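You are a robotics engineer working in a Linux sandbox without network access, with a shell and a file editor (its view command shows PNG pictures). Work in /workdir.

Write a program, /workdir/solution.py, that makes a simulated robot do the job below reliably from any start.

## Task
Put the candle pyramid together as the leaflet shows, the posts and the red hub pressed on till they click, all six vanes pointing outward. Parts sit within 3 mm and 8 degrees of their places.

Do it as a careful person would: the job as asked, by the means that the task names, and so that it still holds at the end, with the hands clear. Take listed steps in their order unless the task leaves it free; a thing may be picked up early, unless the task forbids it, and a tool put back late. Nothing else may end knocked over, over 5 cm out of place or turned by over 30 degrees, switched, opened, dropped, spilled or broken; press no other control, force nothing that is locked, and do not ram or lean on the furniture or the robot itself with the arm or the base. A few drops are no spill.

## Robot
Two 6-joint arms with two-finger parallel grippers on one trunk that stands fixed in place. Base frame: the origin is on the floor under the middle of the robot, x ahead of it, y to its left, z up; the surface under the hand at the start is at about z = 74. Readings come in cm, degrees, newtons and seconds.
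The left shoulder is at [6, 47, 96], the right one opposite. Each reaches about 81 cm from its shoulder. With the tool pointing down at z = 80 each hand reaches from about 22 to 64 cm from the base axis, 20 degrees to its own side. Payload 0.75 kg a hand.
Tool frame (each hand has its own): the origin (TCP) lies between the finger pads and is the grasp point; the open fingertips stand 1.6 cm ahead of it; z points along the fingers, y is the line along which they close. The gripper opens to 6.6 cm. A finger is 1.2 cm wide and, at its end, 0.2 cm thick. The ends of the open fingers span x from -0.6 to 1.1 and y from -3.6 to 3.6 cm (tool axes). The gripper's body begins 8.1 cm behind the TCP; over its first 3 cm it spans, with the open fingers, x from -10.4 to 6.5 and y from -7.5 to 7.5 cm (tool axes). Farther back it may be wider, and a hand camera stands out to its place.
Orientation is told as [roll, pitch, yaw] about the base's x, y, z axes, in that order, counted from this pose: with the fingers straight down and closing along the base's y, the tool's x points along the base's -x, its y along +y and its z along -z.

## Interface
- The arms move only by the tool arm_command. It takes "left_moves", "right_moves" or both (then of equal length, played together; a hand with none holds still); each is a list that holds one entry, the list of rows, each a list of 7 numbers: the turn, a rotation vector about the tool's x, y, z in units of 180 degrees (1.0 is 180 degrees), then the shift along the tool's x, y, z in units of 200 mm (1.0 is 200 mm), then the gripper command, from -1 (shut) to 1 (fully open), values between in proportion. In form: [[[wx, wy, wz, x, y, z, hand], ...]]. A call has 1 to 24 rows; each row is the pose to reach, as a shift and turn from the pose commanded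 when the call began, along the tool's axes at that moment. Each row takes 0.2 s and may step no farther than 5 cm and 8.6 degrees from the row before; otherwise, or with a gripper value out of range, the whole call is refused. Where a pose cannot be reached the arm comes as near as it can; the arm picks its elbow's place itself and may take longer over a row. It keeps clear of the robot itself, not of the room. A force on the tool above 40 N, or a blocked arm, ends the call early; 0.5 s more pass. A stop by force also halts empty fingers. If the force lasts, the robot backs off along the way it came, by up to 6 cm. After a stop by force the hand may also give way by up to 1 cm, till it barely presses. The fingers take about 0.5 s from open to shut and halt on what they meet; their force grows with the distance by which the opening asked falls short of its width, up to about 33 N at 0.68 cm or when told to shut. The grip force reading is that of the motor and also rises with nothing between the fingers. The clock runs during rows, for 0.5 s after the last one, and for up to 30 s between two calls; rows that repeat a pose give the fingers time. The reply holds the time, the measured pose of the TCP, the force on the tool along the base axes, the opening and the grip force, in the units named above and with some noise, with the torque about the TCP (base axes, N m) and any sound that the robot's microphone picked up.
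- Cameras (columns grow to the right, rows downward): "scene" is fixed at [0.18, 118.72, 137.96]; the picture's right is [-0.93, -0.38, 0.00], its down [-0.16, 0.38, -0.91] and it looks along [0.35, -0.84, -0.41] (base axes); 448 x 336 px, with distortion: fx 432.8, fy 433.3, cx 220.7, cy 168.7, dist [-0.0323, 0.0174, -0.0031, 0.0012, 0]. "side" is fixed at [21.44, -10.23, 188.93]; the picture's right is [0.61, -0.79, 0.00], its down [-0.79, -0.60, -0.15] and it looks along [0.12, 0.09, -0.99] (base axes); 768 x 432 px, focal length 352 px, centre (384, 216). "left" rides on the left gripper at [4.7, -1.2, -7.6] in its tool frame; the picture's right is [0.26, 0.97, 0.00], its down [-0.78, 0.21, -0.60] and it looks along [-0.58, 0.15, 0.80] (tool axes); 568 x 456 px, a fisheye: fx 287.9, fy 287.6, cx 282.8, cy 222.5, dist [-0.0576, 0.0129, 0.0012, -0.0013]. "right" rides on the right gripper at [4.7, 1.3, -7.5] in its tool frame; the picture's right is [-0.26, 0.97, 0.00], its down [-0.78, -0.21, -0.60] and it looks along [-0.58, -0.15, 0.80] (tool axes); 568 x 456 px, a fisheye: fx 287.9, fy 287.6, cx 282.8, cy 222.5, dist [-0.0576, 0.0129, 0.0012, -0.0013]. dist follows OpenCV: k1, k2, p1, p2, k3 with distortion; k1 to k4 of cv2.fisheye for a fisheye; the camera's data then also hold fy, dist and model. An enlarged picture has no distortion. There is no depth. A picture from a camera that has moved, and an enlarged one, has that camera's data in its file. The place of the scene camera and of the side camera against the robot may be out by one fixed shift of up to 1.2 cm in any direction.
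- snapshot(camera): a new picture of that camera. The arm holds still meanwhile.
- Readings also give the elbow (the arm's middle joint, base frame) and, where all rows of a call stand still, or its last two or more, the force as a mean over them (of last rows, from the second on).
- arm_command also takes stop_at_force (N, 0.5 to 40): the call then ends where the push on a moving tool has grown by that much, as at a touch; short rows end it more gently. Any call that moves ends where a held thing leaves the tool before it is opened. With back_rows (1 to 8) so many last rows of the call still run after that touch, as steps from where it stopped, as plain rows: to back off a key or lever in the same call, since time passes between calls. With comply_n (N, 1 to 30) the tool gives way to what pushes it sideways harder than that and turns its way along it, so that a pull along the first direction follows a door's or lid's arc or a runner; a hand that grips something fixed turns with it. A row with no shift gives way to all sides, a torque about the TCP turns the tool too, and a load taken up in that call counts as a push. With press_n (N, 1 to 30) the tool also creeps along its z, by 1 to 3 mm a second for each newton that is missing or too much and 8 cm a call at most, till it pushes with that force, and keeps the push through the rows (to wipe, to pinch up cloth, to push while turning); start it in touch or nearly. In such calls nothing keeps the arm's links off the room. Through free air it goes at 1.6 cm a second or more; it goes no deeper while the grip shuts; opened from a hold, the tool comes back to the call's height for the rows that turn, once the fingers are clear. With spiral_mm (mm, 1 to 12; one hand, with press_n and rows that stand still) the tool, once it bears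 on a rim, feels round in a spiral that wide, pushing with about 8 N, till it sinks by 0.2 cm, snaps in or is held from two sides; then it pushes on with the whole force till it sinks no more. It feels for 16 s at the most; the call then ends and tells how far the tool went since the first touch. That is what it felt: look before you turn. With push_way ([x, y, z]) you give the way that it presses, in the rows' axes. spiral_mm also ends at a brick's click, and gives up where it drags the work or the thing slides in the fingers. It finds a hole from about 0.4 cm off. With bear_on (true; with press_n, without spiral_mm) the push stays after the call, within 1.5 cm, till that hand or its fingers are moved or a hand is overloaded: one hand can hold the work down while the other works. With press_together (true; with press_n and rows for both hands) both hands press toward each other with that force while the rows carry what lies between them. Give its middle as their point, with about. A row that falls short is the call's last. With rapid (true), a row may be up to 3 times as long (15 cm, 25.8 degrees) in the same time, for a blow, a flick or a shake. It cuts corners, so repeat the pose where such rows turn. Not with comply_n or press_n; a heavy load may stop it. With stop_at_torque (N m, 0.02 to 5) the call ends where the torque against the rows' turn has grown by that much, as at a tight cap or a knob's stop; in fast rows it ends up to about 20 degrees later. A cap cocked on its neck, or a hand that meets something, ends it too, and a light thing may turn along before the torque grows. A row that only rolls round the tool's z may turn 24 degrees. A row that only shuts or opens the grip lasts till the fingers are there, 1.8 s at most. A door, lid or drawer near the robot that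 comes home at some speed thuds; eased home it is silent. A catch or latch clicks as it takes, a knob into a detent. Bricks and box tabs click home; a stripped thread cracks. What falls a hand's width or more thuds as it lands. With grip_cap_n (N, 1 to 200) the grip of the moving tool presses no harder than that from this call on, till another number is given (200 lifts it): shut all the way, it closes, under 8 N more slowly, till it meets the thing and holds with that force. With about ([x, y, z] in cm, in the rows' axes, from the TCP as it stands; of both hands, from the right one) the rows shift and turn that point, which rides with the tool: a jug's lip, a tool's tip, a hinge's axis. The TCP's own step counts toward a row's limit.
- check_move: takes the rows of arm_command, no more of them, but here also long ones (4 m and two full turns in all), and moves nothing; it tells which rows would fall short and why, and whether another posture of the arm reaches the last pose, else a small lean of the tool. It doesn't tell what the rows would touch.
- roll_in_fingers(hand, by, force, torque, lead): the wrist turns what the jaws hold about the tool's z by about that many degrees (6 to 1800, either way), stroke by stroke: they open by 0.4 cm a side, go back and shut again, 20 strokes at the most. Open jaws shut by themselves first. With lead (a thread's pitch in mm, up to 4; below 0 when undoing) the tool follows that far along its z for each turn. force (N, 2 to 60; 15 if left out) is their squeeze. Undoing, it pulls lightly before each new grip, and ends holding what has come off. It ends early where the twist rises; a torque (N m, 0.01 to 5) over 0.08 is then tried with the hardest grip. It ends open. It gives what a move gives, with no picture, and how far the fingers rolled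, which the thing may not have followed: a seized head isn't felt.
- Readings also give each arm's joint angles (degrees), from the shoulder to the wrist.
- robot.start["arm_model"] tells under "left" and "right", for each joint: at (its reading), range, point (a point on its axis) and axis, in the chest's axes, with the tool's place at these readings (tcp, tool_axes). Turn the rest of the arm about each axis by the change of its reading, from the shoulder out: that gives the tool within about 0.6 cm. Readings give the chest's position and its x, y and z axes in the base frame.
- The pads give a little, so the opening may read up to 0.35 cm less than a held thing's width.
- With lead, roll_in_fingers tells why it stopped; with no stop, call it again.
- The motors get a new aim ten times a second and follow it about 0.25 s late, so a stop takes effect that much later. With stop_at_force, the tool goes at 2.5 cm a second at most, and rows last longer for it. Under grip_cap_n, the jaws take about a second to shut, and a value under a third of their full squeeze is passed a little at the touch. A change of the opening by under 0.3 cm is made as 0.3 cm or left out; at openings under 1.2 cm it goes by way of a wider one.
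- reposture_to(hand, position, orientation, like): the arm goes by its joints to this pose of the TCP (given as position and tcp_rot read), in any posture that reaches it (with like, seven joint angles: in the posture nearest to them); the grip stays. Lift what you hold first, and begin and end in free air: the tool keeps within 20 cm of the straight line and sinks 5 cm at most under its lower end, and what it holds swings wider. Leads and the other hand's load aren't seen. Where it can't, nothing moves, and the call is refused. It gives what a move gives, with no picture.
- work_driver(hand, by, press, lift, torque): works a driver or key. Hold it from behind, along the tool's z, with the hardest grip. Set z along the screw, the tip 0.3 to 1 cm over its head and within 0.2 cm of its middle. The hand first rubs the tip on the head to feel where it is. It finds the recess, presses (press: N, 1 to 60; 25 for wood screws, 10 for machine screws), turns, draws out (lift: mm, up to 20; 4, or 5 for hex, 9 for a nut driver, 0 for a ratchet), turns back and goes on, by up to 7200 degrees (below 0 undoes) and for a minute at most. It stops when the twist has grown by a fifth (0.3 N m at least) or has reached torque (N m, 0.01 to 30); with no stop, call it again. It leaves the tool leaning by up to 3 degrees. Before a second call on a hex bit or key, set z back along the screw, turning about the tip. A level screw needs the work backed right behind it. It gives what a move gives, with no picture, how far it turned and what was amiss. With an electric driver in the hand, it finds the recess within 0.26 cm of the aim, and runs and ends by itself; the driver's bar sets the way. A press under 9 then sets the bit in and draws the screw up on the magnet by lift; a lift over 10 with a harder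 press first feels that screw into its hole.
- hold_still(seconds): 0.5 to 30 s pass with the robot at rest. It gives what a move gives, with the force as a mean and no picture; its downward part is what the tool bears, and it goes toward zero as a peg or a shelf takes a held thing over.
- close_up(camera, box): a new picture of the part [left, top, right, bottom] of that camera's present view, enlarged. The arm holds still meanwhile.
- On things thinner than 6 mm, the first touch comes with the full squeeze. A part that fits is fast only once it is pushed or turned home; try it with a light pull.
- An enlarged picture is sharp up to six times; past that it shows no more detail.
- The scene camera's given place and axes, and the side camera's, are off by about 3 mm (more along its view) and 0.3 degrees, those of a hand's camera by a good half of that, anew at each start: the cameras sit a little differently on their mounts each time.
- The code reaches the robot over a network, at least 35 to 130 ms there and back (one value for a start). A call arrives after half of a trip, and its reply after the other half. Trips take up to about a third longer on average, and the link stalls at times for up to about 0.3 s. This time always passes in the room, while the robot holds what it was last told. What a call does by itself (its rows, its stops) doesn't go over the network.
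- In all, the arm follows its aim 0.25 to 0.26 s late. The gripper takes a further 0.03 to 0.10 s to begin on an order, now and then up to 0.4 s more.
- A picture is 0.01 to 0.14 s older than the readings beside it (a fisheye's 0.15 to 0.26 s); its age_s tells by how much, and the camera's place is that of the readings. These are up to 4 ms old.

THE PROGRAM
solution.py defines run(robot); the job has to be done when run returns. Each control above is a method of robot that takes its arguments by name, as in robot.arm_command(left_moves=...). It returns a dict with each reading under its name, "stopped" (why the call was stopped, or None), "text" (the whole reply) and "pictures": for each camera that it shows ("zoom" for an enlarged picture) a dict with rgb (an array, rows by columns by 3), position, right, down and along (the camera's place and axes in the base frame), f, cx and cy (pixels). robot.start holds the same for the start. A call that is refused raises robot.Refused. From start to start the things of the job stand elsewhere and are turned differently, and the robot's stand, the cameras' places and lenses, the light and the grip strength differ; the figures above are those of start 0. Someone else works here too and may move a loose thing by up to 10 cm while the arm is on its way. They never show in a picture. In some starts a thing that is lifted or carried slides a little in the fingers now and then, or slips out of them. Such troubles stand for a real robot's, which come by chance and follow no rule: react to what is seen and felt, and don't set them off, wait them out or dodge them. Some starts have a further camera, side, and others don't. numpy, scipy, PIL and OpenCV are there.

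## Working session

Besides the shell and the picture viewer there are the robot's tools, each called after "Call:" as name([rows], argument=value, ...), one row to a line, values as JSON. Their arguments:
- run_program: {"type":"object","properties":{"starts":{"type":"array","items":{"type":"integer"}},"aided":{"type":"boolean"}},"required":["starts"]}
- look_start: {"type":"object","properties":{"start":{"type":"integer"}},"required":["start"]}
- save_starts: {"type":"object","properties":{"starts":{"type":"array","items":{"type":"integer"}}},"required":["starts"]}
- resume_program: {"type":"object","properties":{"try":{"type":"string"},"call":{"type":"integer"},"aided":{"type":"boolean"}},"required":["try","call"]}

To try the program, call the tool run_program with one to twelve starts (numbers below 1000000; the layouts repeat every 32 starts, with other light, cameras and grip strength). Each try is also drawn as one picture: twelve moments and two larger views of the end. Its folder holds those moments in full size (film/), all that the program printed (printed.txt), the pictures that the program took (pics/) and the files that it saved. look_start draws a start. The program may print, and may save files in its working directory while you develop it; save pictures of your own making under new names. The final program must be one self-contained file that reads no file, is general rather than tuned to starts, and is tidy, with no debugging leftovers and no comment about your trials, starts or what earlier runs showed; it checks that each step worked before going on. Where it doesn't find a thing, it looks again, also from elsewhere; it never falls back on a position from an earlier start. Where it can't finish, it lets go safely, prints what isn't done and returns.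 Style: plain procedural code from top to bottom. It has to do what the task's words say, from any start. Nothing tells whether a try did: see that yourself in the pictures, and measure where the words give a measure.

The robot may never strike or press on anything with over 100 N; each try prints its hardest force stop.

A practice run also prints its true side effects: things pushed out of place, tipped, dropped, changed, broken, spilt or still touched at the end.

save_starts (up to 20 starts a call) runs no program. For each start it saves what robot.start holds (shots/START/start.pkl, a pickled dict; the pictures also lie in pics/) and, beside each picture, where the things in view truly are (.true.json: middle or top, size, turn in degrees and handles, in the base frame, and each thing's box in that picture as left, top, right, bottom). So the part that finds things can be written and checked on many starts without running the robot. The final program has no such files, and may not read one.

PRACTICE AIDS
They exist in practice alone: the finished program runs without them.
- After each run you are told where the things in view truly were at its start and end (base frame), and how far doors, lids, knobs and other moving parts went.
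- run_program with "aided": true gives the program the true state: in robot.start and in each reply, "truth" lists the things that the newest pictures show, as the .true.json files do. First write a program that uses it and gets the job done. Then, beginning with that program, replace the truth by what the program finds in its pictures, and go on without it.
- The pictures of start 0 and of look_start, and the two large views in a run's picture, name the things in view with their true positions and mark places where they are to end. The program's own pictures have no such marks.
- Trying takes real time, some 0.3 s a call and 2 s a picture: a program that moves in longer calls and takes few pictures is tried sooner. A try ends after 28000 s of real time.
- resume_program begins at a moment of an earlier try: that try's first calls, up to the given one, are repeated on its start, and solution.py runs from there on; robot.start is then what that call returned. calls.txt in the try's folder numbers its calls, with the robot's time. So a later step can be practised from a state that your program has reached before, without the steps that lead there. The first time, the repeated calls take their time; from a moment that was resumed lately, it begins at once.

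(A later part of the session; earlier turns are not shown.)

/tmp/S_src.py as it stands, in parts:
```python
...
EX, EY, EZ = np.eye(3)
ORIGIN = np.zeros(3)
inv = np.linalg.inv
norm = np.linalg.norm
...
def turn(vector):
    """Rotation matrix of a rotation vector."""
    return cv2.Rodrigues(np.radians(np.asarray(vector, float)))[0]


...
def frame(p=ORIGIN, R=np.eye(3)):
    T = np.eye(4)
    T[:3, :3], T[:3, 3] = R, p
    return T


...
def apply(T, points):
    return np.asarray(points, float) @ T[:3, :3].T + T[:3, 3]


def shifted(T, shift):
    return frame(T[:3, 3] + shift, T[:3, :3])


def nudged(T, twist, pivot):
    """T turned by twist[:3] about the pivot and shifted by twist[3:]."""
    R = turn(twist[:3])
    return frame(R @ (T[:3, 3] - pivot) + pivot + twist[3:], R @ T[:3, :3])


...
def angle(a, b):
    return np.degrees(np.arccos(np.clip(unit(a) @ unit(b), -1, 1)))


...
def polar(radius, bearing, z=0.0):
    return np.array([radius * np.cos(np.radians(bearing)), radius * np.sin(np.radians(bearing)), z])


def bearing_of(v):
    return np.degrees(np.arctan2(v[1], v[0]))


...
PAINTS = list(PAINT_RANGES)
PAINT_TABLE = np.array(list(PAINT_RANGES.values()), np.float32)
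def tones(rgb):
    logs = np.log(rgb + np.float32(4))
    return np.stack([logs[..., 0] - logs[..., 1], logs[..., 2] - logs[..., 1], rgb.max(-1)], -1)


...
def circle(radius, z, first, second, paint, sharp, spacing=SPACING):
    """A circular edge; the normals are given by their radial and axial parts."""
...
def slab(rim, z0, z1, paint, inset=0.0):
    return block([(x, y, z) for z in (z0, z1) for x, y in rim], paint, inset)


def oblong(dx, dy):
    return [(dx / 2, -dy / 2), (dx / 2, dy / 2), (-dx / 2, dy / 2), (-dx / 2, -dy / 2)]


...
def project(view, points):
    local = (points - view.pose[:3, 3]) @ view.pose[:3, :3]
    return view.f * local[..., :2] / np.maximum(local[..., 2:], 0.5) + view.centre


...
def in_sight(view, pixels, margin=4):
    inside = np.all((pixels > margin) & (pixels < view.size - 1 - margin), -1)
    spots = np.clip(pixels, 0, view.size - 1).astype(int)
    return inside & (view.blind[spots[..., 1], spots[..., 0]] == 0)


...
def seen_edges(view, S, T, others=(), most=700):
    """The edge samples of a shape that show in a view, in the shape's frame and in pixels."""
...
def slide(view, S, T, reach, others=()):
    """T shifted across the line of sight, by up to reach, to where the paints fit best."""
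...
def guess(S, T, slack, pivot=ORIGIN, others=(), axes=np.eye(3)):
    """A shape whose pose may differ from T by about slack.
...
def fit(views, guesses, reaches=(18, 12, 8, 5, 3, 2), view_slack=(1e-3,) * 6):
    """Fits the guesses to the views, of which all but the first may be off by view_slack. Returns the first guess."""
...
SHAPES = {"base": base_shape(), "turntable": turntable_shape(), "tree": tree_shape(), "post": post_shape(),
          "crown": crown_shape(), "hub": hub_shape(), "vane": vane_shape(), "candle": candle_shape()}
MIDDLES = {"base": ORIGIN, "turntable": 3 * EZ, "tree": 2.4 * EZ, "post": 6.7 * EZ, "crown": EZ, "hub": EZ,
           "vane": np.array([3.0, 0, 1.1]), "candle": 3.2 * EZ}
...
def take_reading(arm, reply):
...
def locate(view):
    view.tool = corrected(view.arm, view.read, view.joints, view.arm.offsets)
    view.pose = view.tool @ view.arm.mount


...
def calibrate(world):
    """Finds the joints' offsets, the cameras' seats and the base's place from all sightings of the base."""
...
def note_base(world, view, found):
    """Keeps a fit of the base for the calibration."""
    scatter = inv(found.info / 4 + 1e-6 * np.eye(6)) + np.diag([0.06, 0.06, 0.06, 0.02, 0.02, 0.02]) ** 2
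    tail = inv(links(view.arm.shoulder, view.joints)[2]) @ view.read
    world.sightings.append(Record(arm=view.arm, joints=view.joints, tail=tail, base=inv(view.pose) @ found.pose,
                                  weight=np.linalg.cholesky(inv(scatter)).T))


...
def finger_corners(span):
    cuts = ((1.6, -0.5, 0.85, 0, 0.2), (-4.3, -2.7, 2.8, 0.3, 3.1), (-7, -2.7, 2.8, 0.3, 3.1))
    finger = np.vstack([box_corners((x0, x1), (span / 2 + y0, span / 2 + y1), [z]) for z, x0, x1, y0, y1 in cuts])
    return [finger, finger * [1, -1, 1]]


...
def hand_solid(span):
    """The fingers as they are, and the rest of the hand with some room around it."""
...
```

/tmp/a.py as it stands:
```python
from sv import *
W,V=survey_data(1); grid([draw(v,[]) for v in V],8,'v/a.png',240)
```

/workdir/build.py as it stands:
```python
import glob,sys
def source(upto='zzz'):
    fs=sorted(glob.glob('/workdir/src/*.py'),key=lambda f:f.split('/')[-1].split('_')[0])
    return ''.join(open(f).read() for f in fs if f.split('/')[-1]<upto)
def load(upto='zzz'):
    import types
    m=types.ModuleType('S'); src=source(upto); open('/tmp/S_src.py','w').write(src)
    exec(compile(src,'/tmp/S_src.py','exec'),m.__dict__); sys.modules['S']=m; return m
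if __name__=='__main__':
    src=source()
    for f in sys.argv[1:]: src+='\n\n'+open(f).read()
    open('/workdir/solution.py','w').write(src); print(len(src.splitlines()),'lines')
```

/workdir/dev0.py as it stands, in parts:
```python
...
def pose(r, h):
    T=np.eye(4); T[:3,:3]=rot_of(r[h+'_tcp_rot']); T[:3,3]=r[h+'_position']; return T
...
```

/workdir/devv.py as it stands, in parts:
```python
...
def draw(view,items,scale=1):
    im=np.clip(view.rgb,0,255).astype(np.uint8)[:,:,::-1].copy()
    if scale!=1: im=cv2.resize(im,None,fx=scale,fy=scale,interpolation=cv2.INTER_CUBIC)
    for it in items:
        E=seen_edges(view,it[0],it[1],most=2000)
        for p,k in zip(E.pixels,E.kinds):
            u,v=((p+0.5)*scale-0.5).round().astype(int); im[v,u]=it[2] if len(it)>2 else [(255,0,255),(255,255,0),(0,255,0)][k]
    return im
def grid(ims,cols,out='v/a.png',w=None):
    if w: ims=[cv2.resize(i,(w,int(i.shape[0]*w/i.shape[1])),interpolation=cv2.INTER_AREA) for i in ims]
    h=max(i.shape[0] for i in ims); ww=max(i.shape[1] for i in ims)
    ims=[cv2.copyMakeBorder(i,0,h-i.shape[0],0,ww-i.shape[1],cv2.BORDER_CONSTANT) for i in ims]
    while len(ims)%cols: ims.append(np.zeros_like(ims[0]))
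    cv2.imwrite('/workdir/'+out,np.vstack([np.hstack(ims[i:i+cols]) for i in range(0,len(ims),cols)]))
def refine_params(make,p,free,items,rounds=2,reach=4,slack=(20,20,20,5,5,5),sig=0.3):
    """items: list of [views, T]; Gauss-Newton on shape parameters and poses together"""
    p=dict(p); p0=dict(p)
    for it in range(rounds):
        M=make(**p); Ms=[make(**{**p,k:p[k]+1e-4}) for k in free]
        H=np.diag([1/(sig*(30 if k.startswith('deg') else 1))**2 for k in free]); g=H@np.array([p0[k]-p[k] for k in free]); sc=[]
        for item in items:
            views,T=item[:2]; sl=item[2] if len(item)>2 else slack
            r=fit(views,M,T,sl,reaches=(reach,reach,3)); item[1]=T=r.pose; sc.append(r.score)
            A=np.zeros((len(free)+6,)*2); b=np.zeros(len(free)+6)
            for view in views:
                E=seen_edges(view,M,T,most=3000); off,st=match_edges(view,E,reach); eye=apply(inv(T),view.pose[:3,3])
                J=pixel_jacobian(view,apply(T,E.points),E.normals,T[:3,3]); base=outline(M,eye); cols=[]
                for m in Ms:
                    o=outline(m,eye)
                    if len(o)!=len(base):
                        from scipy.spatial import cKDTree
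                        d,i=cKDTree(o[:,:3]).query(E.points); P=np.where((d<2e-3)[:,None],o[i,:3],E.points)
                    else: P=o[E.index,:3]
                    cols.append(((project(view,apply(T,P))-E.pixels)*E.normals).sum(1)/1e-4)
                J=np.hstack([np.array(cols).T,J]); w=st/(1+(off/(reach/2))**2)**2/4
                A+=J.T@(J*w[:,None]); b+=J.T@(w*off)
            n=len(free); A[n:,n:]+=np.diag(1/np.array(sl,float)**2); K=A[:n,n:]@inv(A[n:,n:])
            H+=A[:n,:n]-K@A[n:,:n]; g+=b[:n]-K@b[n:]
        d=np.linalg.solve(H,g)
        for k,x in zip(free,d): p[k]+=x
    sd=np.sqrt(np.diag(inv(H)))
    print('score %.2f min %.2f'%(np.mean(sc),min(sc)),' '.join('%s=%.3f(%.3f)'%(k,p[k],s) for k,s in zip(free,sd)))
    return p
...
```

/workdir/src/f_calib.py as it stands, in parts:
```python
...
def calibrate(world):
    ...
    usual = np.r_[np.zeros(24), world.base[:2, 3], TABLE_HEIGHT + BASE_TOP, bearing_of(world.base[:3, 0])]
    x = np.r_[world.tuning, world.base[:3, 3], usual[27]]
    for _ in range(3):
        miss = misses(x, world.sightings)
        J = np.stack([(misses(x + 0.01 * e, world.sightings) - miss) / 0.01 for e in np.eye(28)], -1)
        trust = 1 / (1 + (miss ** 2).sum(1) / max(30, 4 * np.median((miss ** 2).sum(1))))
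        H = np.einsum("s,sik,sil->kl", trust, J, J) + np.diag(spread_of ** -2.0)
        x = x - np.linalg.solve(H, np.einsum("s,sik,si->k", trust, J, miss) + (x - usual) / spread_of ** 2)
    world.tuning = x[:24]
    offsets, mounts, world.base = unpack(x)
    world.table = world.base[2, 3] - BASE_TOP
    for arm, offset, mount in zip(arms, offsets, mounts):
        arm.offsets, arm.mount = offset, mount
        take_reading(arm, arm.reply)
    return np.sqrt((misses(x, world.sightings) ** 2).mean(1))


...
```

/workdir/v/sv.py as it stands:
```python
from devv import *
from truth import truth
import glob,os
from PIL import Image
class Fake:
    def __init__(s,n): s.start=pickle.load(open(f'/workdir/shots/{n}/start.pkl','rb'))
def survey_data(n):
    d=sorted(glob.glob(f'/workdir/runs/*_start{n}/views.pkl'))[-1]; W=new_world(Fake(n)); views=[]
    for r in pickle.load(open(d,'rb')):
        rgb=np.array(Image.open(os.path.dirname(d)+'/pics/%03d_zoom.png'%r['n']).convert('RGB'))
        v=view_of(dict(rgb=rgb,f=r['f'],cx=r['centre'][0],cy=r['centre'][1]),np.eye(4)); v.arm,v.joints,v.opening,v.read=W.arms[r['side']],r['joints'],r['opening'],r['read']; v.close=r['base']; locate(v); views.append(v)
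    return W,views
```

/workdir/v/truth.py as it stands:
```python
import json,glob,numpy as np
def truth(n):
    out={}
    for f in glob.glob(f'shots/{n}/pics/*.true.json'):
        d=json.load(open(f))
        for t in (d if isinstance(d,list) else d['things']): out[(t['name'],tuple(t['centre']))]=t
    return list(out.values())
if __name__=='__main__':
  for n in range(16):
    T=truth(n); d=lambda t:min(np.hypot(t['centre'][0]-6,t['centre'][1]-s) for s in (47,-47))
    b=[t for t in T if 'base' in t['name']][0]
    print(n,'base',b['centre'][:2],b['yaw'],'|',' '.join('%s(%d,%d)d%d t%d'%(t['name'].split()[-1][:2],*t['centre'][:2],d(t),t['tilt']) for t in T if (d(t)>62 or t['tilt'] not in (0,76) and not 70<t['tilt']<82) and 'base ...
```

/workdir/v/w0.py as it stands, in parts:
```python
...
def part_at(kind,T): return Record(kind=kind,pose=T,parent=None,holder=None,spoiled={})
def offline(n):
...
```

View /workdir/v/a.png

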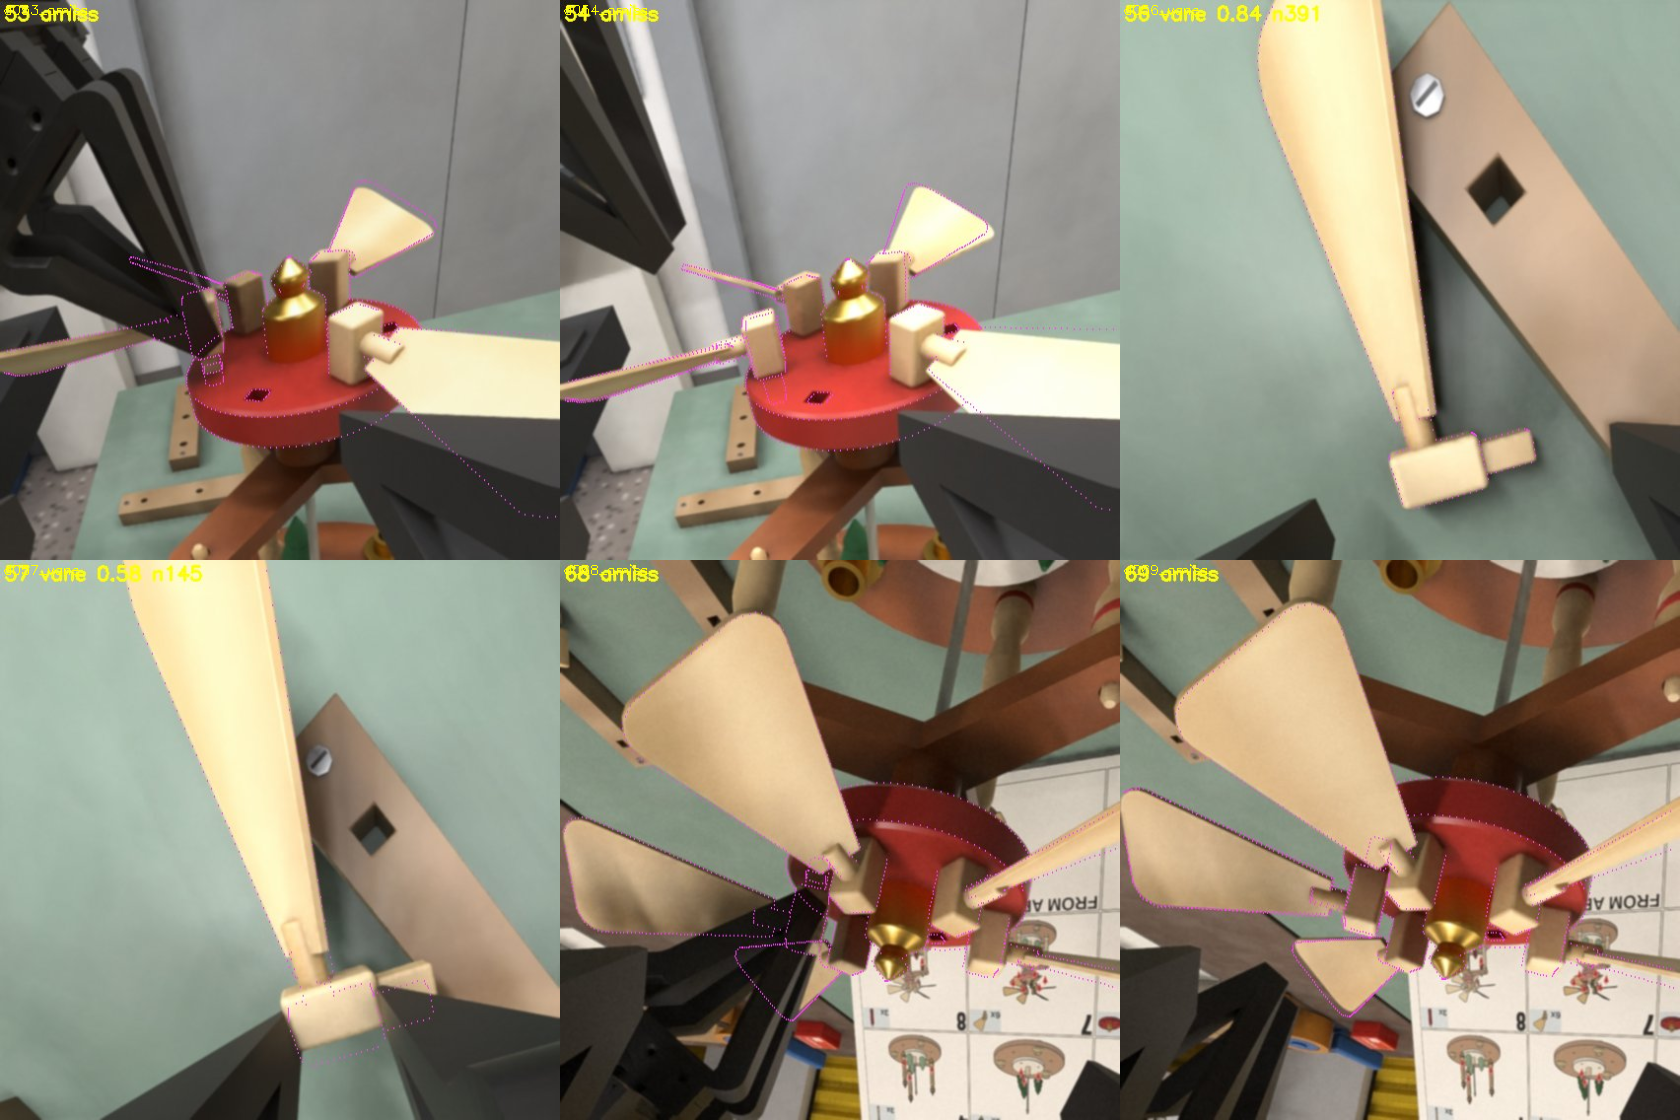

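```bash
cd /workdir; python3 - <<'E'
s=open('v/sv.py').read()
s=s.replace("for r in pickle.load(open(d,'rb')):","for r,fn in zip(pickle.load(open(d,'rb')),sorted(glob.glob(os.path.dirname(d)+'/pics/*_zoom.png')),strict=True):").replace("os.path.dirname(d)+'/pics/%03d_zoom.png'%r['n']","fn")
open('v/sv.py','w').write(s)
E
./py /tmp/a.py
```

```text
(no output)
```

View /workdir/v/a.png

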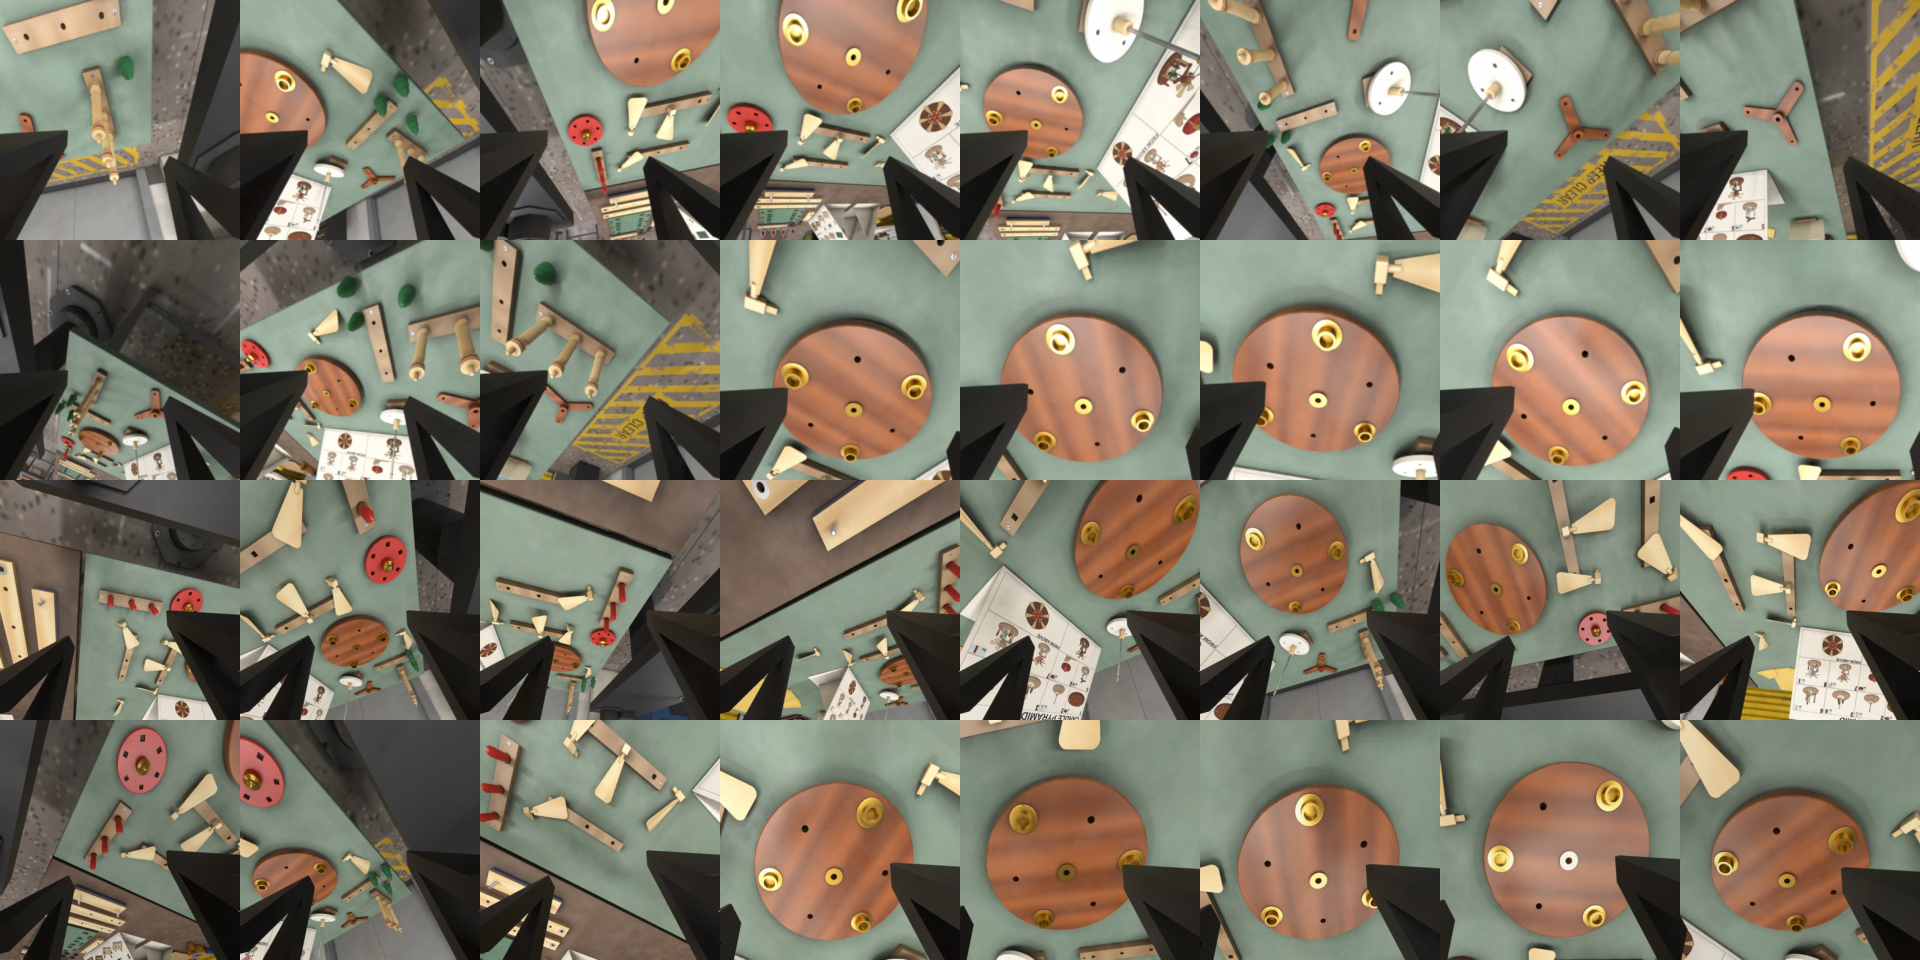

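```bash
cd /workdir; cat > /tmp/a.py <<'E'
from sv import *
out={}
for n in range(8):
    W,V=survey_data(n); b=[t for t in truth(n) if 'base' in t['name']][0]; W.base=frame([*b['centre'][:2],76.4],turn(b['yaw']*EZ)); M=SHAPES['base']; t=time.time()
    for rnd in range(2):
        W.sightings=[]; sc=[]
        for v in V:
            locate(v); fingers=hand_solid(6.6).planes[:2]@inv(v.tool)
            if in_sight(v,project(v,apply(W.base,[polar(9,a) for a in range(0,360,30)]))).mean()<0.6 or norm(v.pose[:3,3]-W.base[:3,3])>55: continue
            T=slide(v,M,W.base,5,fingers) if rnd==0 else W.base
            f=fit([v],[guess(M,T,(5,5,5,2,2,2),ORIGIN,fingers)],(20,14,10,8,5,3,2) if rnd==0 else (6,4,3,2)); sc.append('%s%.2f'%(v.arm.side[0]*v.close,f.score))
            if f.score>0.3 and f.count>100: note_base(W,v,f)
        e=calibrate(W)
    print(n,' '.join(sc),'\n  ',np.median(e).round(2),e.max().round(2),W.base[:3,3]-[*b['centre'][:2],76.4],W.tuning[:6],W.tuning[12:18],'%.1f'%(time.time()-t))
    out[n]=W.tuning,W.base
pickle.dump(out,open('v/cal2.pkl','wb'))
E
./py /tmp/a.py
```

```text
0 0.79 0.79 0.73 0.75 0.72 0.83 l0.83 l0.70 l0.73 l0.79 l0.76 0.73 0.61 0.70 0.83 r0.73 r0.80 r0.84 r0.77 r0.72 
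   0.49 1.02 [ 0.04  0.14 -0.09] [ 1.37  0.13 -0.18 -2.41  1.13  0.07] [-0.82 -0.14  0.18  2.78 -0.78 -1.69] 2.5
1 0.69 0.73 0.68 0.61 0.67 l0.78 l0.67 l0.80 l0.70 l0.69 0.75 0.66 0.75 0.75 0.80 0.81 r0.74 r0.66 r0.77 r0.70 r0.77 
   0.44 2.71 [-0.42  0.27 -0.05] [ 1.01  0.02 -0.14 -1.46  2.51  4.73] [-0.35 -0.03 -0.21  1.82  1.17  2.61] 2.5
2 0.75 0.82 0.84 0.77 0.73 l0.79 l0.75 l0.78 l0.78 l0.77 0.63 0.72 0.72 0.86 0.76 r0.81 r0.85 r0.80 r0.72 r0.79 
   0.33 0.5 [ 0.36  0.36 -0.03] [-0.02  0.28 -0.31  0.87  0.09 -0.33] [ 0.43 -0.16  0.16 -0.32 -1.91  4.9 ] 2.6
3 0.70 0.75 0.79 0.79 0.61 0.76 0.81 0.69 0.72 0.80 r0.72 r0.75 r0.83 r0.74 r0.80 
   0.39 1.03 [ 0.05  0.11 -0.04] [ 1.41 -0.16 -0.24 -3.1   1.24  1.41] [-0.47 -0.27  0.31  1.3  -0.81 -4.08] 1.7
4 0.77 0.64 0.78 0.70 0.70 l0.77 l0.77 l0.67 l0.74 l0.79 0.76 0.72 0.69 0.80 0.71 r0.72 r0.79 r0.77 r0.69 r0.72 
   0.53 1.28 [-0.36  0.14  0.06] [ 1.8   0.04 -0.2  -3.23  3.47  2.92] [ 0.35  0.12 -0.26  0.08  0.7   1.79] 2.5
5 0.82 0.75 0.80 0.70 l0.73 l0.78 l0.67 l0.70 l0.75 0.73 0.72 0.65 r0.69 r0.71 r0.77 r0.78 r0.70 
   0.4 0.51 [-0.33  0.01 -0.03] [-0.73  0.01  0.32  1.6  -0.62 -2.72] [-0.85 -0.31  0.2   2.02  0.89 -1.92] 2.2
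6 0.75 0.76 0.70 0.76 0.74 l0.78 l0.68 l0.76 l0.73 l0.75 0.73 0.68 0.81 r0.84 r0.79 r0.73 r0.69 r0.80 
   0.59 1.41 [ 0.01 -0.29  0.1 ] [-0.47  0.08 -0.38 -0.16 -0.99 -2.48] [ 0.38  0.31 -0.05 -2.48  0.45 -4.94] 2.4
7 0.77 0.77 0.78 0.72 l0.75 l0.73 l0.70 l0.75 l0.77 0.70 0.77 0.70 r0.82 r0.72 r0.77 r0.68 r0.70 
   0.48 1.29 [-1.11  0.15  0.02] [ 1.22  0.02  0.01 -2.27  3.31 -1.14] [ 0.75  0.02 -0.08 -1.11  2.26 -2.5 ] 2.2
```

```bash
cd /workdir; cat > /tmp/a.py <<'E'
from sv import *
src=open('src/f_calib.py').read().replace("    world.tuning = x[:24]","    world.tuning = x[:24]; world.sd=np.sqrt(np.diag(inv(H))); world.miss=miss")
exec(src,S.__dict__)
C=pickle.load(open('v/cal2.pkl','rb'))
for n in (7,1,2):
    W,V=survey_data(n); b=[t for t in truth(n) if 'base' in t['name']][0]; W.tuning,W.base=C[n]; M=SHAPES['base']
    for k,a in enumerate(W.arms.values()): a.offsets=W.tuning[12*k:12*k+6]; a.mount=nudged(a.given_mount,W.tuning[12*k+6:12*k+12],a.given_mount[:3,3])
    for rnd in range(2):
        W.sightings=[]; sc=[]
        for v in V:
            locate(v); fingers=hand_solid(6.6).planes[:2]@inv(v.tool)
            if in_sight(v,project(v,apply(W.base,[polar(9,a) for a in range(0,360,30)]))).mean()<0.6 or norm(v.pose[:3,3]-W.base[:3,3])>55: continue
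            f=fit([v],[guess(M,W.base,(5,5,5,2,2,2),ORIGIN,fingers)],(6,4,3,2))
            if f.score>0.3 and f.count>100: note_base(W,v,f)
        e=S.calibrate(W)
        print(n,W.base[:3,3]-[*b['centre'][:2],76.4],bearing_of(W.base[:3,0])-b['yaw'],'\n',W.tuning.reshape(2,12),'\n',W.sd)
E
./py /tmp/a.py
```

```text
7 [-1.11  0.15  0.02] 0.37633531877537507 
 [[ 1.21  0.02  0.01 -2.27  3.31 -1.14  0.01 -0.2  -0.02  0.08  0.1   0.04]
 [ 0.75  0.01 -0.08 -1.11  2.26 -2.5  -0.05 -0.06  0.    0.   -0.05  0.01]] 
 [0.07 0.13 0.13 0.05 0.13 0.23 0.1  0.1  0.2  0.07 0.07 0.07 0.06 0.13 0.13 0.04 0.15 0.23 0.1  0.09 0.2  0.06 0.07 0.07 0.06 0.05 0.13 0.11]
7 [-1.11  0.15  0.02] 0.3761567742470504 
 [[ 1.22  0.02  0.01 -2.27  3.31 -1.14  0.01 -0.2  -0.02  0.08  0.1   0.04]
 [ 0.75  0.02 -0.08 -1.11  2.26 -2.5  -0.05 -0.06  0.    0.   -0.05  0.01]] 
 [0.07 0.13 0.13 0.05 0.13 0.23 0.1  0.1  0.2  0.07 0.07 0.07 0.06 0.13 0.13 0.04 0.15 0.23 0.1  0.09 0.2  0.06 0.07 0.07 0.06 0.05 0.13 0.11]
1 [-0.42  0.27 -0.05] 0.33692858062563075 
 [[ 1.01  0.01 -0.14 -1.46  2.51  4.73 -0.15 -0.18  0.    0.01  0.07  0.28]
 [-0.35 -0.03 -0.21  1.82  1.17  2.61  0.02 -0.2   0.    0.04  0.03 -0.09]] 
 [0.06 0.13 0.14 0.05 0.14 0.22 0.09 0.09 0.2  0.06 0.07 0.07 0.07 0.11 0.1  0.04 0.1  0.21 0.08 0.08 0.2  0.05 0.05 0.06 0.06 0.06 0.12 0.09]
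1 [-0.42  0.27 -0.05] 0.33697498018248934 
 [[ 1.01  0.01 -0.14 -1.46  2.52  4.73 -0.15 -0.18  0.    0.01  0.07  0.28]
 [-0.35 -0.03 -0.21  1.82  1.17  2.61  0.02 -0.2   0.    0.04  0.03 -0.09]] 
 [0.06 0.13 0.14 0.05 0.14 0.22 0.09 0.09 0.2  0.06 0.07 0.07 0.07 0.11 0.1  0.04 0.1  0.21 0.08 0.08 0.2  0.05 0.05 0.06 0.06 0.06 0.12 0.09]
2 [ 0.36  0.36 -0.03] 0.5638036656257621 
 [[-0.02  0.28 -0.31  0.87  0.09 -0.33 -0.05 -0.13  0.02 -0.2  -0.11  0.01]
 [ 0.43 -0.16  0.16 -0.32 -1.91  4.9   0.07 -0.09  0.02 -0.01 -0.01  0.07]] 
 [0.07 0.12 0.14 0.07 0.16 0.21 0.09 0.09 0.2  0.06 0.07 0.07 0.07 0.12 0.14 0.04 0.13 0.21 0.08 0.07 0.2  0.05 0.05 0.07 0.06 0.07 0.12 0.08]
2 [ 0.36  0.36 -0.03] 0.5639503572351368 
 [[-0.02  0.28 -0.31  0.87  0.09 -0.33 -0.05 -0.13  0.02 -0.2  -0.11  0.01]
 [ 0.43 -0.16  0.16 -0.32 -1.91  4.9   0.07 -0.09  0.02 -0.01 -0.01  0.07]] 
 [0.07 0.12 0.14 0.07 0.16 0.21 0.09 0.09 0.2  0.06 0.07 0.07 0.07 0.12 0.15 0.04 0.13 0.21 0.08 0.07 0.2  0.05 0.05 0.07 0.06 0.07 0.12 0.08]
```

```bash
cd /workdir; cat >> v/sv.py <<'E'
def calibrated(n):
    W,V=survey_data(n); W.tuning,W.base=pickle.load(open('/workdir/v/cal2.pkl','rb'))[n]; W.table=W.base[2,3]-2.4
    for k,a in enumerate(W.arms.values()): a.offsets=W.tuning[12*k:12*k+6]; a.mount=nudged(a.given_mount,W.tuning[12*k+6:12*k+12],a.given_mount[:3,3]); take_reading(a,W.robot.start)
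    for v in V:
        locate(v)
        for c in finger_corners(v.opening+0.0): cv2.fillConvexPoly(v.blind,cv2.convexHull(project(v,apply(v.tool,c)).astype(np.int32)),1)
    return W,V
def mosaic(V,z,res=0.1,x0=20,x1=90,y0=-62,y1=52,far=60):
    X,Y=np.meshgrid(np.arange(x1,x0,-res),np.arange(y1,y0,-res),indexing='ij'); P=np.stack([X,Y,0*X+z],-1); ims=[]
    for v in V:
        px=project(v,P).astype(np.float32); ok=in_sight(v,px)&(norm(P-v.pose[:3,3],axis=-1)<far)
        im=cv2.remap(v.rgb,px,None,cv2.INTER_LINEAR); im[~ok]=np.nan; ims.append(im.astype(np.float16))
    import warnings; warnings.simplefilter('ignore')
    return np.nan_to_num(np.nanmedian(np.array(ims),0)).astype(np.uint8)[:,:,::-1].copy()
E
cat > /tmp/a.py <<'E'
from sv import *
ims=[]
for n in (7,3):
    W,V=calibrated(n); m=mosaic(V,75.6,0.12)
    for t in truth(n): cv2.circle(m,(int((52-t['centre'][1])/0.12),int((90-t['centre'][0])/0.12)),3,(255,0,255),-1)
    ims.append(m)
grid(ims,2)
E
./py /tmp/a.py
```

```text
(no output)
```

View /workdir/v/a.png

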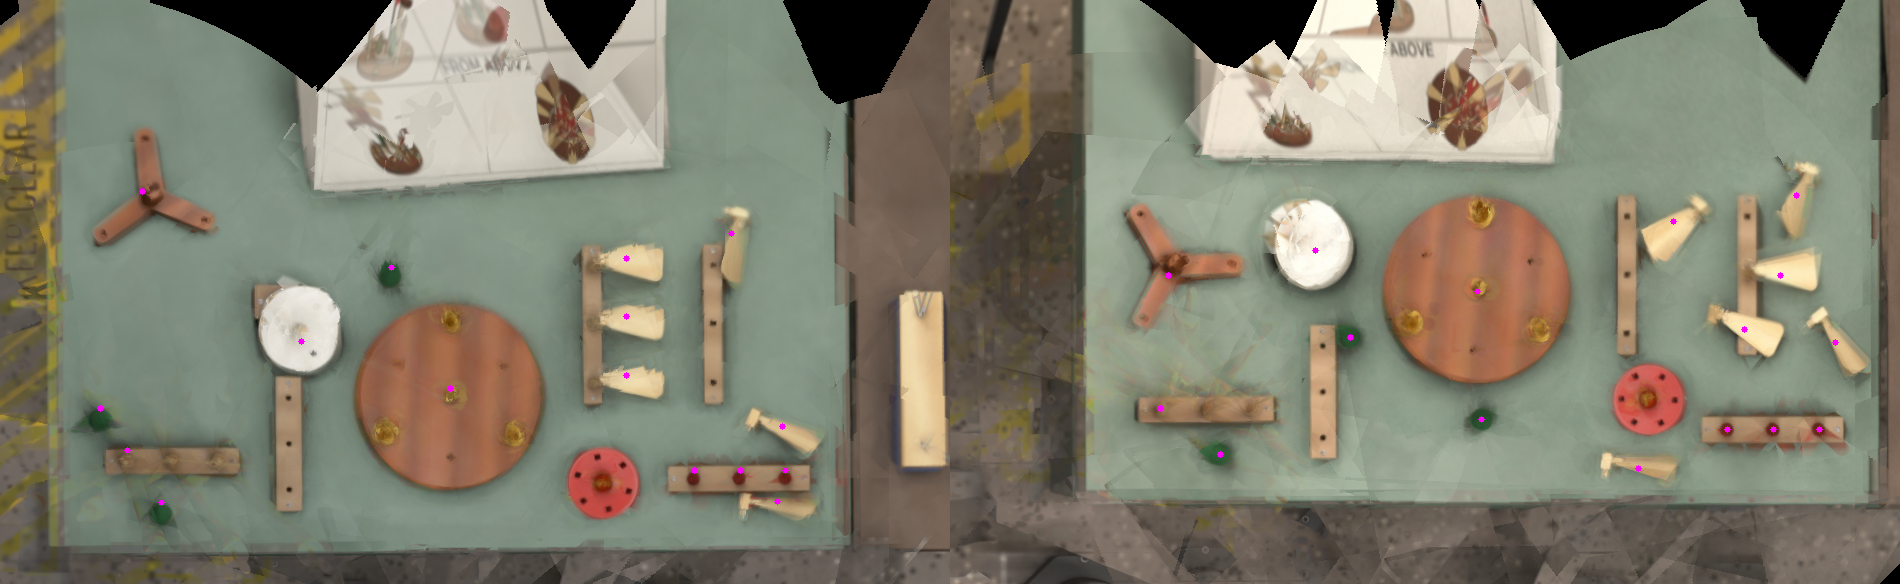

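```bash
cd /workdir; cat > /tmp/a.py <<'E'
from sv import *
import w0
from collections import defaultdict
D=defaultdict(list)
for n in range(8):
    W,V=calibrated(n); O=w0.offline(n); sh=W.base[:3,3]-O.parts[0].pose[:3,3]; V=[v for v in V]
    parts=[p for p in O.parts if p.kind!='hub']; res=[]
    c=[p for p in parts if p.kind=='candle'][0]
    parts.append(w0.part_at('hub',frame([c.pose[0,3]-0.5,max(p.pose[1,3] for p in parts if p.kind=='candle')+9.5,74])))
    for p in parts:
        T=shifted(p.pose,sh); M=SHAPES[p.kind]
        vs=[v for v in V if in_sight(v,project(v,apply(T,MIDDLES[p.kind]))) and norm(v.pose[:3,3]-T[:3,3])<55]
        if len(vs)<2: continue
        g=fit(vs,[guess(M,T,(5,5,8,1.5,1.5,0.5),MIDDLES[p.kind])],(18,12,8,5,3,2)); res.append('%s %.2f'%(p.kind[:2],g.score))
        if g.score<0.45: continue
        for v in vs:
            E=seen_edges(v,M,g.pose); k=E.kinds==0; px=(E.pixels-3.5*E.normals)[k]; ok=in_sight(v,px); px=px[ok].astype(int); col=v.rgb[px[:,1],px[:,0]]
            t=tones(v.rgb[::6,::6]); mat=t[(t[...,0]<-0.03)&(t[...,0]>-0.35)&(abs(t[...,1]+0.15)<0.2)&(t[...,2]>70)]; m=np.median(mat,0)
            for pa in np.unique(E.paints[k][ok]): D[PAINTS[pa],p.kind].append((n,tones(col[E.paints[k][ok]==pa]),m))
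    ms=[]
    for side in ('left','right'):
        x=[]
        for v in V:
            if v.arm.side==side:
                t=tones(v.rgb[::6,::6]); mat=t[(t[...,0]<-0.03)&(t[...,0]>-0.35)&(abs(t[...,1]+0.15)<0.2)&(t[...,2]>70)]; x.append(np.median(mat,0)); D['mat',''].append((n,mat[::20],x[-1]))
        ms.append((np.mean(x,0),np.std(x,0)))
    print(n,' '.join(res)); print('   mat',*ms[0],*ms[1])
pickle.dump(D,open('/tmp/D.pkl','wb'))
for k,v in D.items():
    t=np.vstack([x[1] for x in v]); u=np.vstack([np.c_[x[1][:,:2]-x[2][:2],x[1][:,2]/x[2][2]] for x in v])
    print('%-22s'%(k,),*[np.percentile(t[:,i],[5,25,50,75,95]) for i in range(3)]); print(' '*22,*[np.percentile(u[:,i],[5,25,50,75,95]) for i in range(3)])
E
./py /tmp/a.py
```

```text
0 ba 0.75 tu 0.74 tr 0.58 ca 0.62 tr 0.57 ca 0.71 tr 0.54 ca 0.71 cr 0.83 va 0.61 va 0.66 va 0.74 va 0.75 va 0.70 va 0.60 po 0.57 po 0.47 po 0.51 hu 0.05
   mat [ -0.09  -0.12 150.43] [0.   0.   8.28] [ -0.12  -0.09 160.54] [0.   0.   9.89]
1 ba 0.68 tu 0.09 tr 0.53 ca 0.69 tr 0.63 ca 0.72 tr 0.65 ca 0.74 cr 0.83 va 0.72 va 0.63 va 0.65 va 0.73 va 0.72 po 0.50 po 0.41 po 0.51 hu 0.67
   mat [ -0.11  -0.1  161.3 ] [0.   0.   6.91] [ -0.1   -0.12 144.54] [0.   0.   9.12]
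2 ba 0.77 tu 0.79 tr 0.62 ca 0.74 tr 0.58 ca 0.79 tr 0.62 ca 0.75 va 0.38 va 0.65 va 0.84 va 0.81 va 0.78 va 0.66 po 0.55 po 0.46 po 0.51 hu 0.21
   mat [ -0.11  -0.13 154.58] [ 0.    0.   11.35] [ -0.1   -0.14 137.69] [0.   0.   5.26]
3 ba 0.75 tu 0.75 tr 0.50 ca 0.76 tr 0.66 ca 0.77 tr 0.63 ca 0.78 cr 0.80 va 0.79 va 0.78 va 0.85 va 0.77 va 0.64 va 0.85 po 0.47 po 0.45 po 0.46 hu 0.06
   mat [ -0.08  -0.13 165.18] [0.   0.   7.94] [ -0.1   -0.13 144.16] [0.  0.  5.8]
4 ba 0.71 tu 0.70 tr 0.54 ca 0.76 tr 0.55 ca 0.80 tr 0.55 ca 0.83 cr 0.80 va 0.72 va 0.60 va 0.67 va 0.73 va 0.78 va 0.66 po 0.52 po 0.47 po 0.51 hu 0.05
   mat [ -0.09  -0.12 134.24] [0.   0.   7.97] [ -0.13  -0.08 144.72] [0.01 0.   7.32]
5 ba 0.73 tu 0.83 tr 0.26 ca 0.80 tr 0.65 ca 0.77 tr 0.66 ca 0.78 cr 0.90 va 0.68 va 0.70 va 0.84 va 0.79 va 0.69 va 0.62 po 0.57 po 0.54 po 0.56 hu 0.74
   mat [ -0.12  -0.12 156.57] [0.   0.   8.54] [ -0.12  -0.12 158.04] [0.   0.   9.31]
6 ba 0.71 tu 0.74 tr 0.52 ca 0.79 tr 0.65 ca 0.82 tr 0.62 ca 0.82 cr 0.87 va 0.73 va 0.66 va 0.87 va 0.79 va 0.85 va 0.84 po 0.49 po 0.43 po 0.50 hu 0.71
   mat [ -0.07  -0.14 145.91] [0.   0.   8.75] [ -0.09  -0.14 129.17] [0.   0.   7.57]
7 ba 0.71 tu 0.07 tr 0.67 ca 0.75 tr 0.51 ca 0.78 tr 0.48 ca 0.82 cr 0.85 va 0.73 va 0.67 va 0.71 va 0.83 va 0.72 va 0.76 po 0.54 po 0.45 po 0.54 hu 0.70
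   mat [ -0.12  -0.1  142.22] [0.   0.   7.51] [ -0.11  -0.12 137.77] [0.   0.   8.23]
('brown', 'base')      [0.17 0.3  0.38 0.45 0.52] [-0.49 -0.38 -0.31 -0.24 -0.17] [ 66.41 117.28 150.18 167.43 190.04]
                       [0.28 0.41 0.48 0.55 0.62] [-0.37 -0.26 -0.19 -0.13 -0.05] [0.45 0.81 1.04 1.13 1.25]
('brass', 'base')      [0.   0.1  0.23 0.28 0.49] [-1.52 -0.87 -0.78 -0.58 -0.22] [ 88.9  134.73 189.32 237.55 254.74]
                       [0.11 0.2  0.33 0.39 0.59] [-1.41 -0.75 -0.66 -0.46 -0.11] [0.62 0.93 1.28 1.6  1.74]
('wood', 'turntable')  [0.1  0.13 0.15 0.17 0.19] [-0.37 -0.33 -0.29 -0.26 -0.23] [151.6  174.93 197.28 224.35 248.88]
                       [0.2  0.23 0.25 0.27 0.29] [-0.24 -0.21 -0.17 -0.14 -0.11] [1.03 1.22 1.34 1.53 1.66]
('brass', 'turntable') [0.04 0.1  0.13 0.17 0.22] [-0.66 -0.49 -0.39 -0.29 -0.16] [101.08 131.82 150.03 179.8  223.03]
                       [0.15 0.2  0.23 0.26 0.31] [-0.52 -0.37 -0.27 -0.16 -0.05] [0.69 0.9  1.03 1.16 1.53]
('white', 'turntable') [-0.    0.    0.02  0.04  0.05] [-0.14 -0.09 -0.06 -0.03 -0.  ] [134.1  188.47 242.07 253.55 254.95]
                       [0.09 0.11 0.12 0.13 0.15] [-0.01  0.03  0.07  0.09  0.12] [0.9  1.28 1.63 1.73 1.8 ]
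('steel', 'turntable') [-0.05 -0.01  0.02  0.05  0.11] [-0.2  -0.14 -0.12 -0.09 -0.05] [ 91.91 105.79 121.03 145.23 185.28]
                       [0.06 0.1  0.12 0.15 0.21] [-0.08 -0.01  0.01  0.03  0.07] [0.62 0.72 0.84 0.99 1.24]
('green', 'tree')      [-0.66 -0.62 -0.58 -0.51 -0.29] [-0.54 -0.51 -0.48 -0.45 -0.36] [ 53.66  70.6   83.45  95.69 113.89]
                       [-0.55 -0.51 -0.47 -0.41 -0.19] [-0.41 -0.39 -0.37 -0.34 -0.25] [0.37 0.49 0.58 0.66 0.77]
('wood', 'tree')       [-0.59 -0.47 -0.28 -0.02  0.12] [-0.52 -0.48 -0.43 -0.35 -0.26] [43.75 58.51 69.14 77.65 89.37]
                       [-0.49 -0.37 -0.19  0.08  0.23] [-0.39 -0.36 -0.31 -0.23 -0.15] [0.31 0.39 0.49 0.55 0.62]
('red', 'candle')      [0.24 0.89 1.1  1.19 1.27] [-0.37 -0.28 -0.23 -0.18 -0.13] [ 77.28 111.97 135.01 155.43 182.94]
                       [0.34 0.99 1.21 1.3  1.37] [-0.25 -0.16 -0.11 -0.07 -0.02] [0.53 0.77 0.92 1.05 1.2 ]
('brown', 'crown')     [0.28 0.33 0.4  0.46 0.54] [-0.51 -0.4  -0.29 -0.22 -0.17] [ 54.75 106.81 146.47 169.64 190.92]
                       [0.37 0.43 0.49 0.56 0.64] [-0.39 -0.29 -0.17 -0.1  -0.05] [0.37 0.75 1.04 1.15 1.26]
('wood', 'vane')       [0.03 0.09 0.12 0.15 0.19] [-0.37 -0.31 -0.27 -0.24 -0.19] [114.75 193.12 222.05 242.13 254.56]
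                       [0.13 0.19 0.23 0.26 0.29] [-0.25 -0.19 -0.16 -0.13 -0.08] [0.78 1.34 1.52 1.62 1.71]
('wood', 'post')       [0.12 0.16 0.18 0.21 0.31] [-0.43 -0.39 -0.35 -0.32 -0.26] [ 93.15 130.37 157.46 184.25 227.13]
                       [0.23 0.26 0.28 0.31 0.41] [-0.3  -0.26 -0.23 -0.2  -0.14] [0.65 0.89 1.1  1.27 1.53]
('red', 'post')        [0.14 0.17 0.21 0.25 0.41] [-0.42 -0.38 -0.34 -0.32 -0.27] [ 93.51 131.04 158.1  179.72 216.45]
                       [0.24 0.28 0.31 0.35 0.52] [-0.29 -0.25 -0.22 -0.2  -0.15] [0.65 0.9  1.11 1.24 1.43]
('mat', '')            [-0.13 -0.12 -0.11 -0.09 -0.07] [-0.15 -0.13 -0.12 -0.1  -0.08] [103.18 131.23 144.57 156.86 173.97]
                       [-0.02 -0.01  0.    0.01  0.02] [-0.02 -0.01 -0.    0.01  0.01] [0.73 0.93 1.   1.05 1.1 ]
('brass', 'hub')       [0.16 0.24 0.28 0.34 1.14] [-1.17 -0.91 -0.82 -0.72 -0.55] [ 90.79 113.53 139.2  160.62 207.54]
                       [0.26 0.34 0.39 0.44 1.25] [-1.05 -0.79 -0.7  -0.61 -0.44] [0.66 0.8  0.93 1.11 1.37]
('red', 'hub')         [0.49 0.66 0.82 0.95 1.09] [-0.21 -0.15 -0.11 -0.08 -0.05] [ 70.81 126.34 189.59 207.01 229.93]
                       [0.59 0.76 0.93 1.06 1.19] [-0.09 -0.04  0.    0.05  0.08] [0.47 0.87 1.33 1.42 1.51]
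```

```bash
cd /workdir; sed -i 's/r=fit(views,M,T,sl,reaches=(reach,reach,3))/r=fit(views,[guess(M,T,sl)],reaches=(reach,reach,3))/' devv.py; cat > /tmp/a.py <<'E'
from sv import *
S.PAINT_TABLE[PAINTS.index('steel')]=((0.1,0.45),(-0.45,-0.1),(25,999))
def at(px,py): return np.array([90-py*0.12,52-px*0.12,74])
def mk(l,w,h): return slab(oblong(l,w),0,h,'steel')
D={7:calibrated(7),3:calibrated(3)}
def item(n,px,py,yaw):
    W,V=D[n]; T=frame(at(px,py)*[1,1,0]+W.table*EZ,turn(yaw*EZ)); return [[v for v in V if in_sight(v,project(v,T[:3,3])) and norm(v.pose[:3,3]-T[:3,3])<52],T,(0.1,0.1,3,1,1,0.02)]
for name,p,its in (('tree',(16,3,1.6),[(7,289,444,0),(3,373,392,0)]),('post',(16,3,1.6),[(7,172,461,90),(3,257,409,90)]),('candle',(16.8,3,1.6),[(7,739,479,90),(3,823,430,90)]),('vane',(19,2.2,1.6),[(7,713,323,0),(7,592,324,0),(3,677,275,0),(3,797,275,0)])):
    items=[item(*a) for a in its]; print(name,end=' '); p=refine_params(mk,dict(zip('lwh',p)),list('lwh'),items,rounds=4,reach=4)
    for vs,T,_ in items:
        c=[]
        for v in vs:
            px=project(v,apply(T,[[x,y,p['h']] for x in (-6.5,-3,3,6.5) for y in (-0.7,0.7)])); px=px[in_sight(v,px)].astype(int); c+=list(v.rgb[px[:,1],px[:,0]])
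        h=cv2.cvtColor(np.float32([c]),cv2.COLOR_RGB2HSV)[0]; print('   ',T[:3,3],bearing_of(T[:3,0]).round(1),*np.percentile(h,[10,50,90],0).T)
ims=[]
for n in (7,3,1):
    W,V=D[n] if n in D else calibrated(n); c=[t for t in truth(n) if 'turnt' in t['name']][0]['centre']; c=np.array([*c[:2],77])
    for v in sorted(V,key=lambda v:-angle(c-v.pose[:3,3],-EZ)):
        p=project(v,c)
        if in_sight(v,p,40) and norm(v.pose[:3,3]-c)<58: ims.append(cv2.resize(cv2.getRectSubPix(draw(v,[]),(180,180),tuple(p)),(300,300),interpolation=cv2.INTER_CUBIC))
grid(ims[:18],6)
E
./py /tmp/a.py
```

```text
tree score 0.76 min 0.75 l=15.971(0.018) w=2.951(0.010) h=1.670(0.019)
    [36.79 17.41 74.03] 0.5 [30.17 30.94 32.01] [0.29 0.31 0.36] [158.27 172.23 181.14]
    [43.03  7.33 73.98] -0.0 [28.35 29.66 32.56] [0.32 0.36 0.4 ] [175.27 209.21 230.16]
post score 0.68 min 0.66 l=15.948(0.020) w=2.941(0.013) h=1.683(0.028)
    [34.73 31.4  74.04] 90.5 [28.7  29.79 37.42] [0.29 0.37 0.43] [100.51 137.66 156.54]
    [40.98 21.27 73.97] 90.3 [26.96 28.01 34.95] [0.35 0.41 0.47] [124.02 162.71 184.56]
candle score 0.77 min 0.76 l=16.889(0.022) w=2.990(0.011) h=1.634(0.027)
    [ 32.65 -36.64  73.97] 90.4 [ 8.33 30.55 31.67] [0.3  0.35 0.66] [134.23 157.57 170.81]
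    [ 38.5  -46.69  73.93] 89.9 [ 5.77 30.07 31.57] [0.34 0.37 0.76] [138.89 162.86 188.71]
vane score 0.81 min 0.74 l=18.907(0.019) w=2.150(0.007) h=1.836(0.015)
    [ 51.1 -33.5  74.1] 0.4 [30.3  31.62 32.96] [0.32 0.35 0.38] [158.83 173.83 195.79]
    [ 51.   -19.01  74.02] 0.4 [30.23 31.16 34.63] [0.3  0.34 0.39] [115.39 151.43 179.4 ]
    [ 57.   -29.16  74.  ] -0.2 [30.   30.95 32.16] [0.32 0.35 0.39] [167.56 181.86 196.32]
    [ 57.   -43.66  73.98] -0.0 [29.89 31.44 47.45] [0.27 0.35 0.38] [179.13 199.23 253.85]
```

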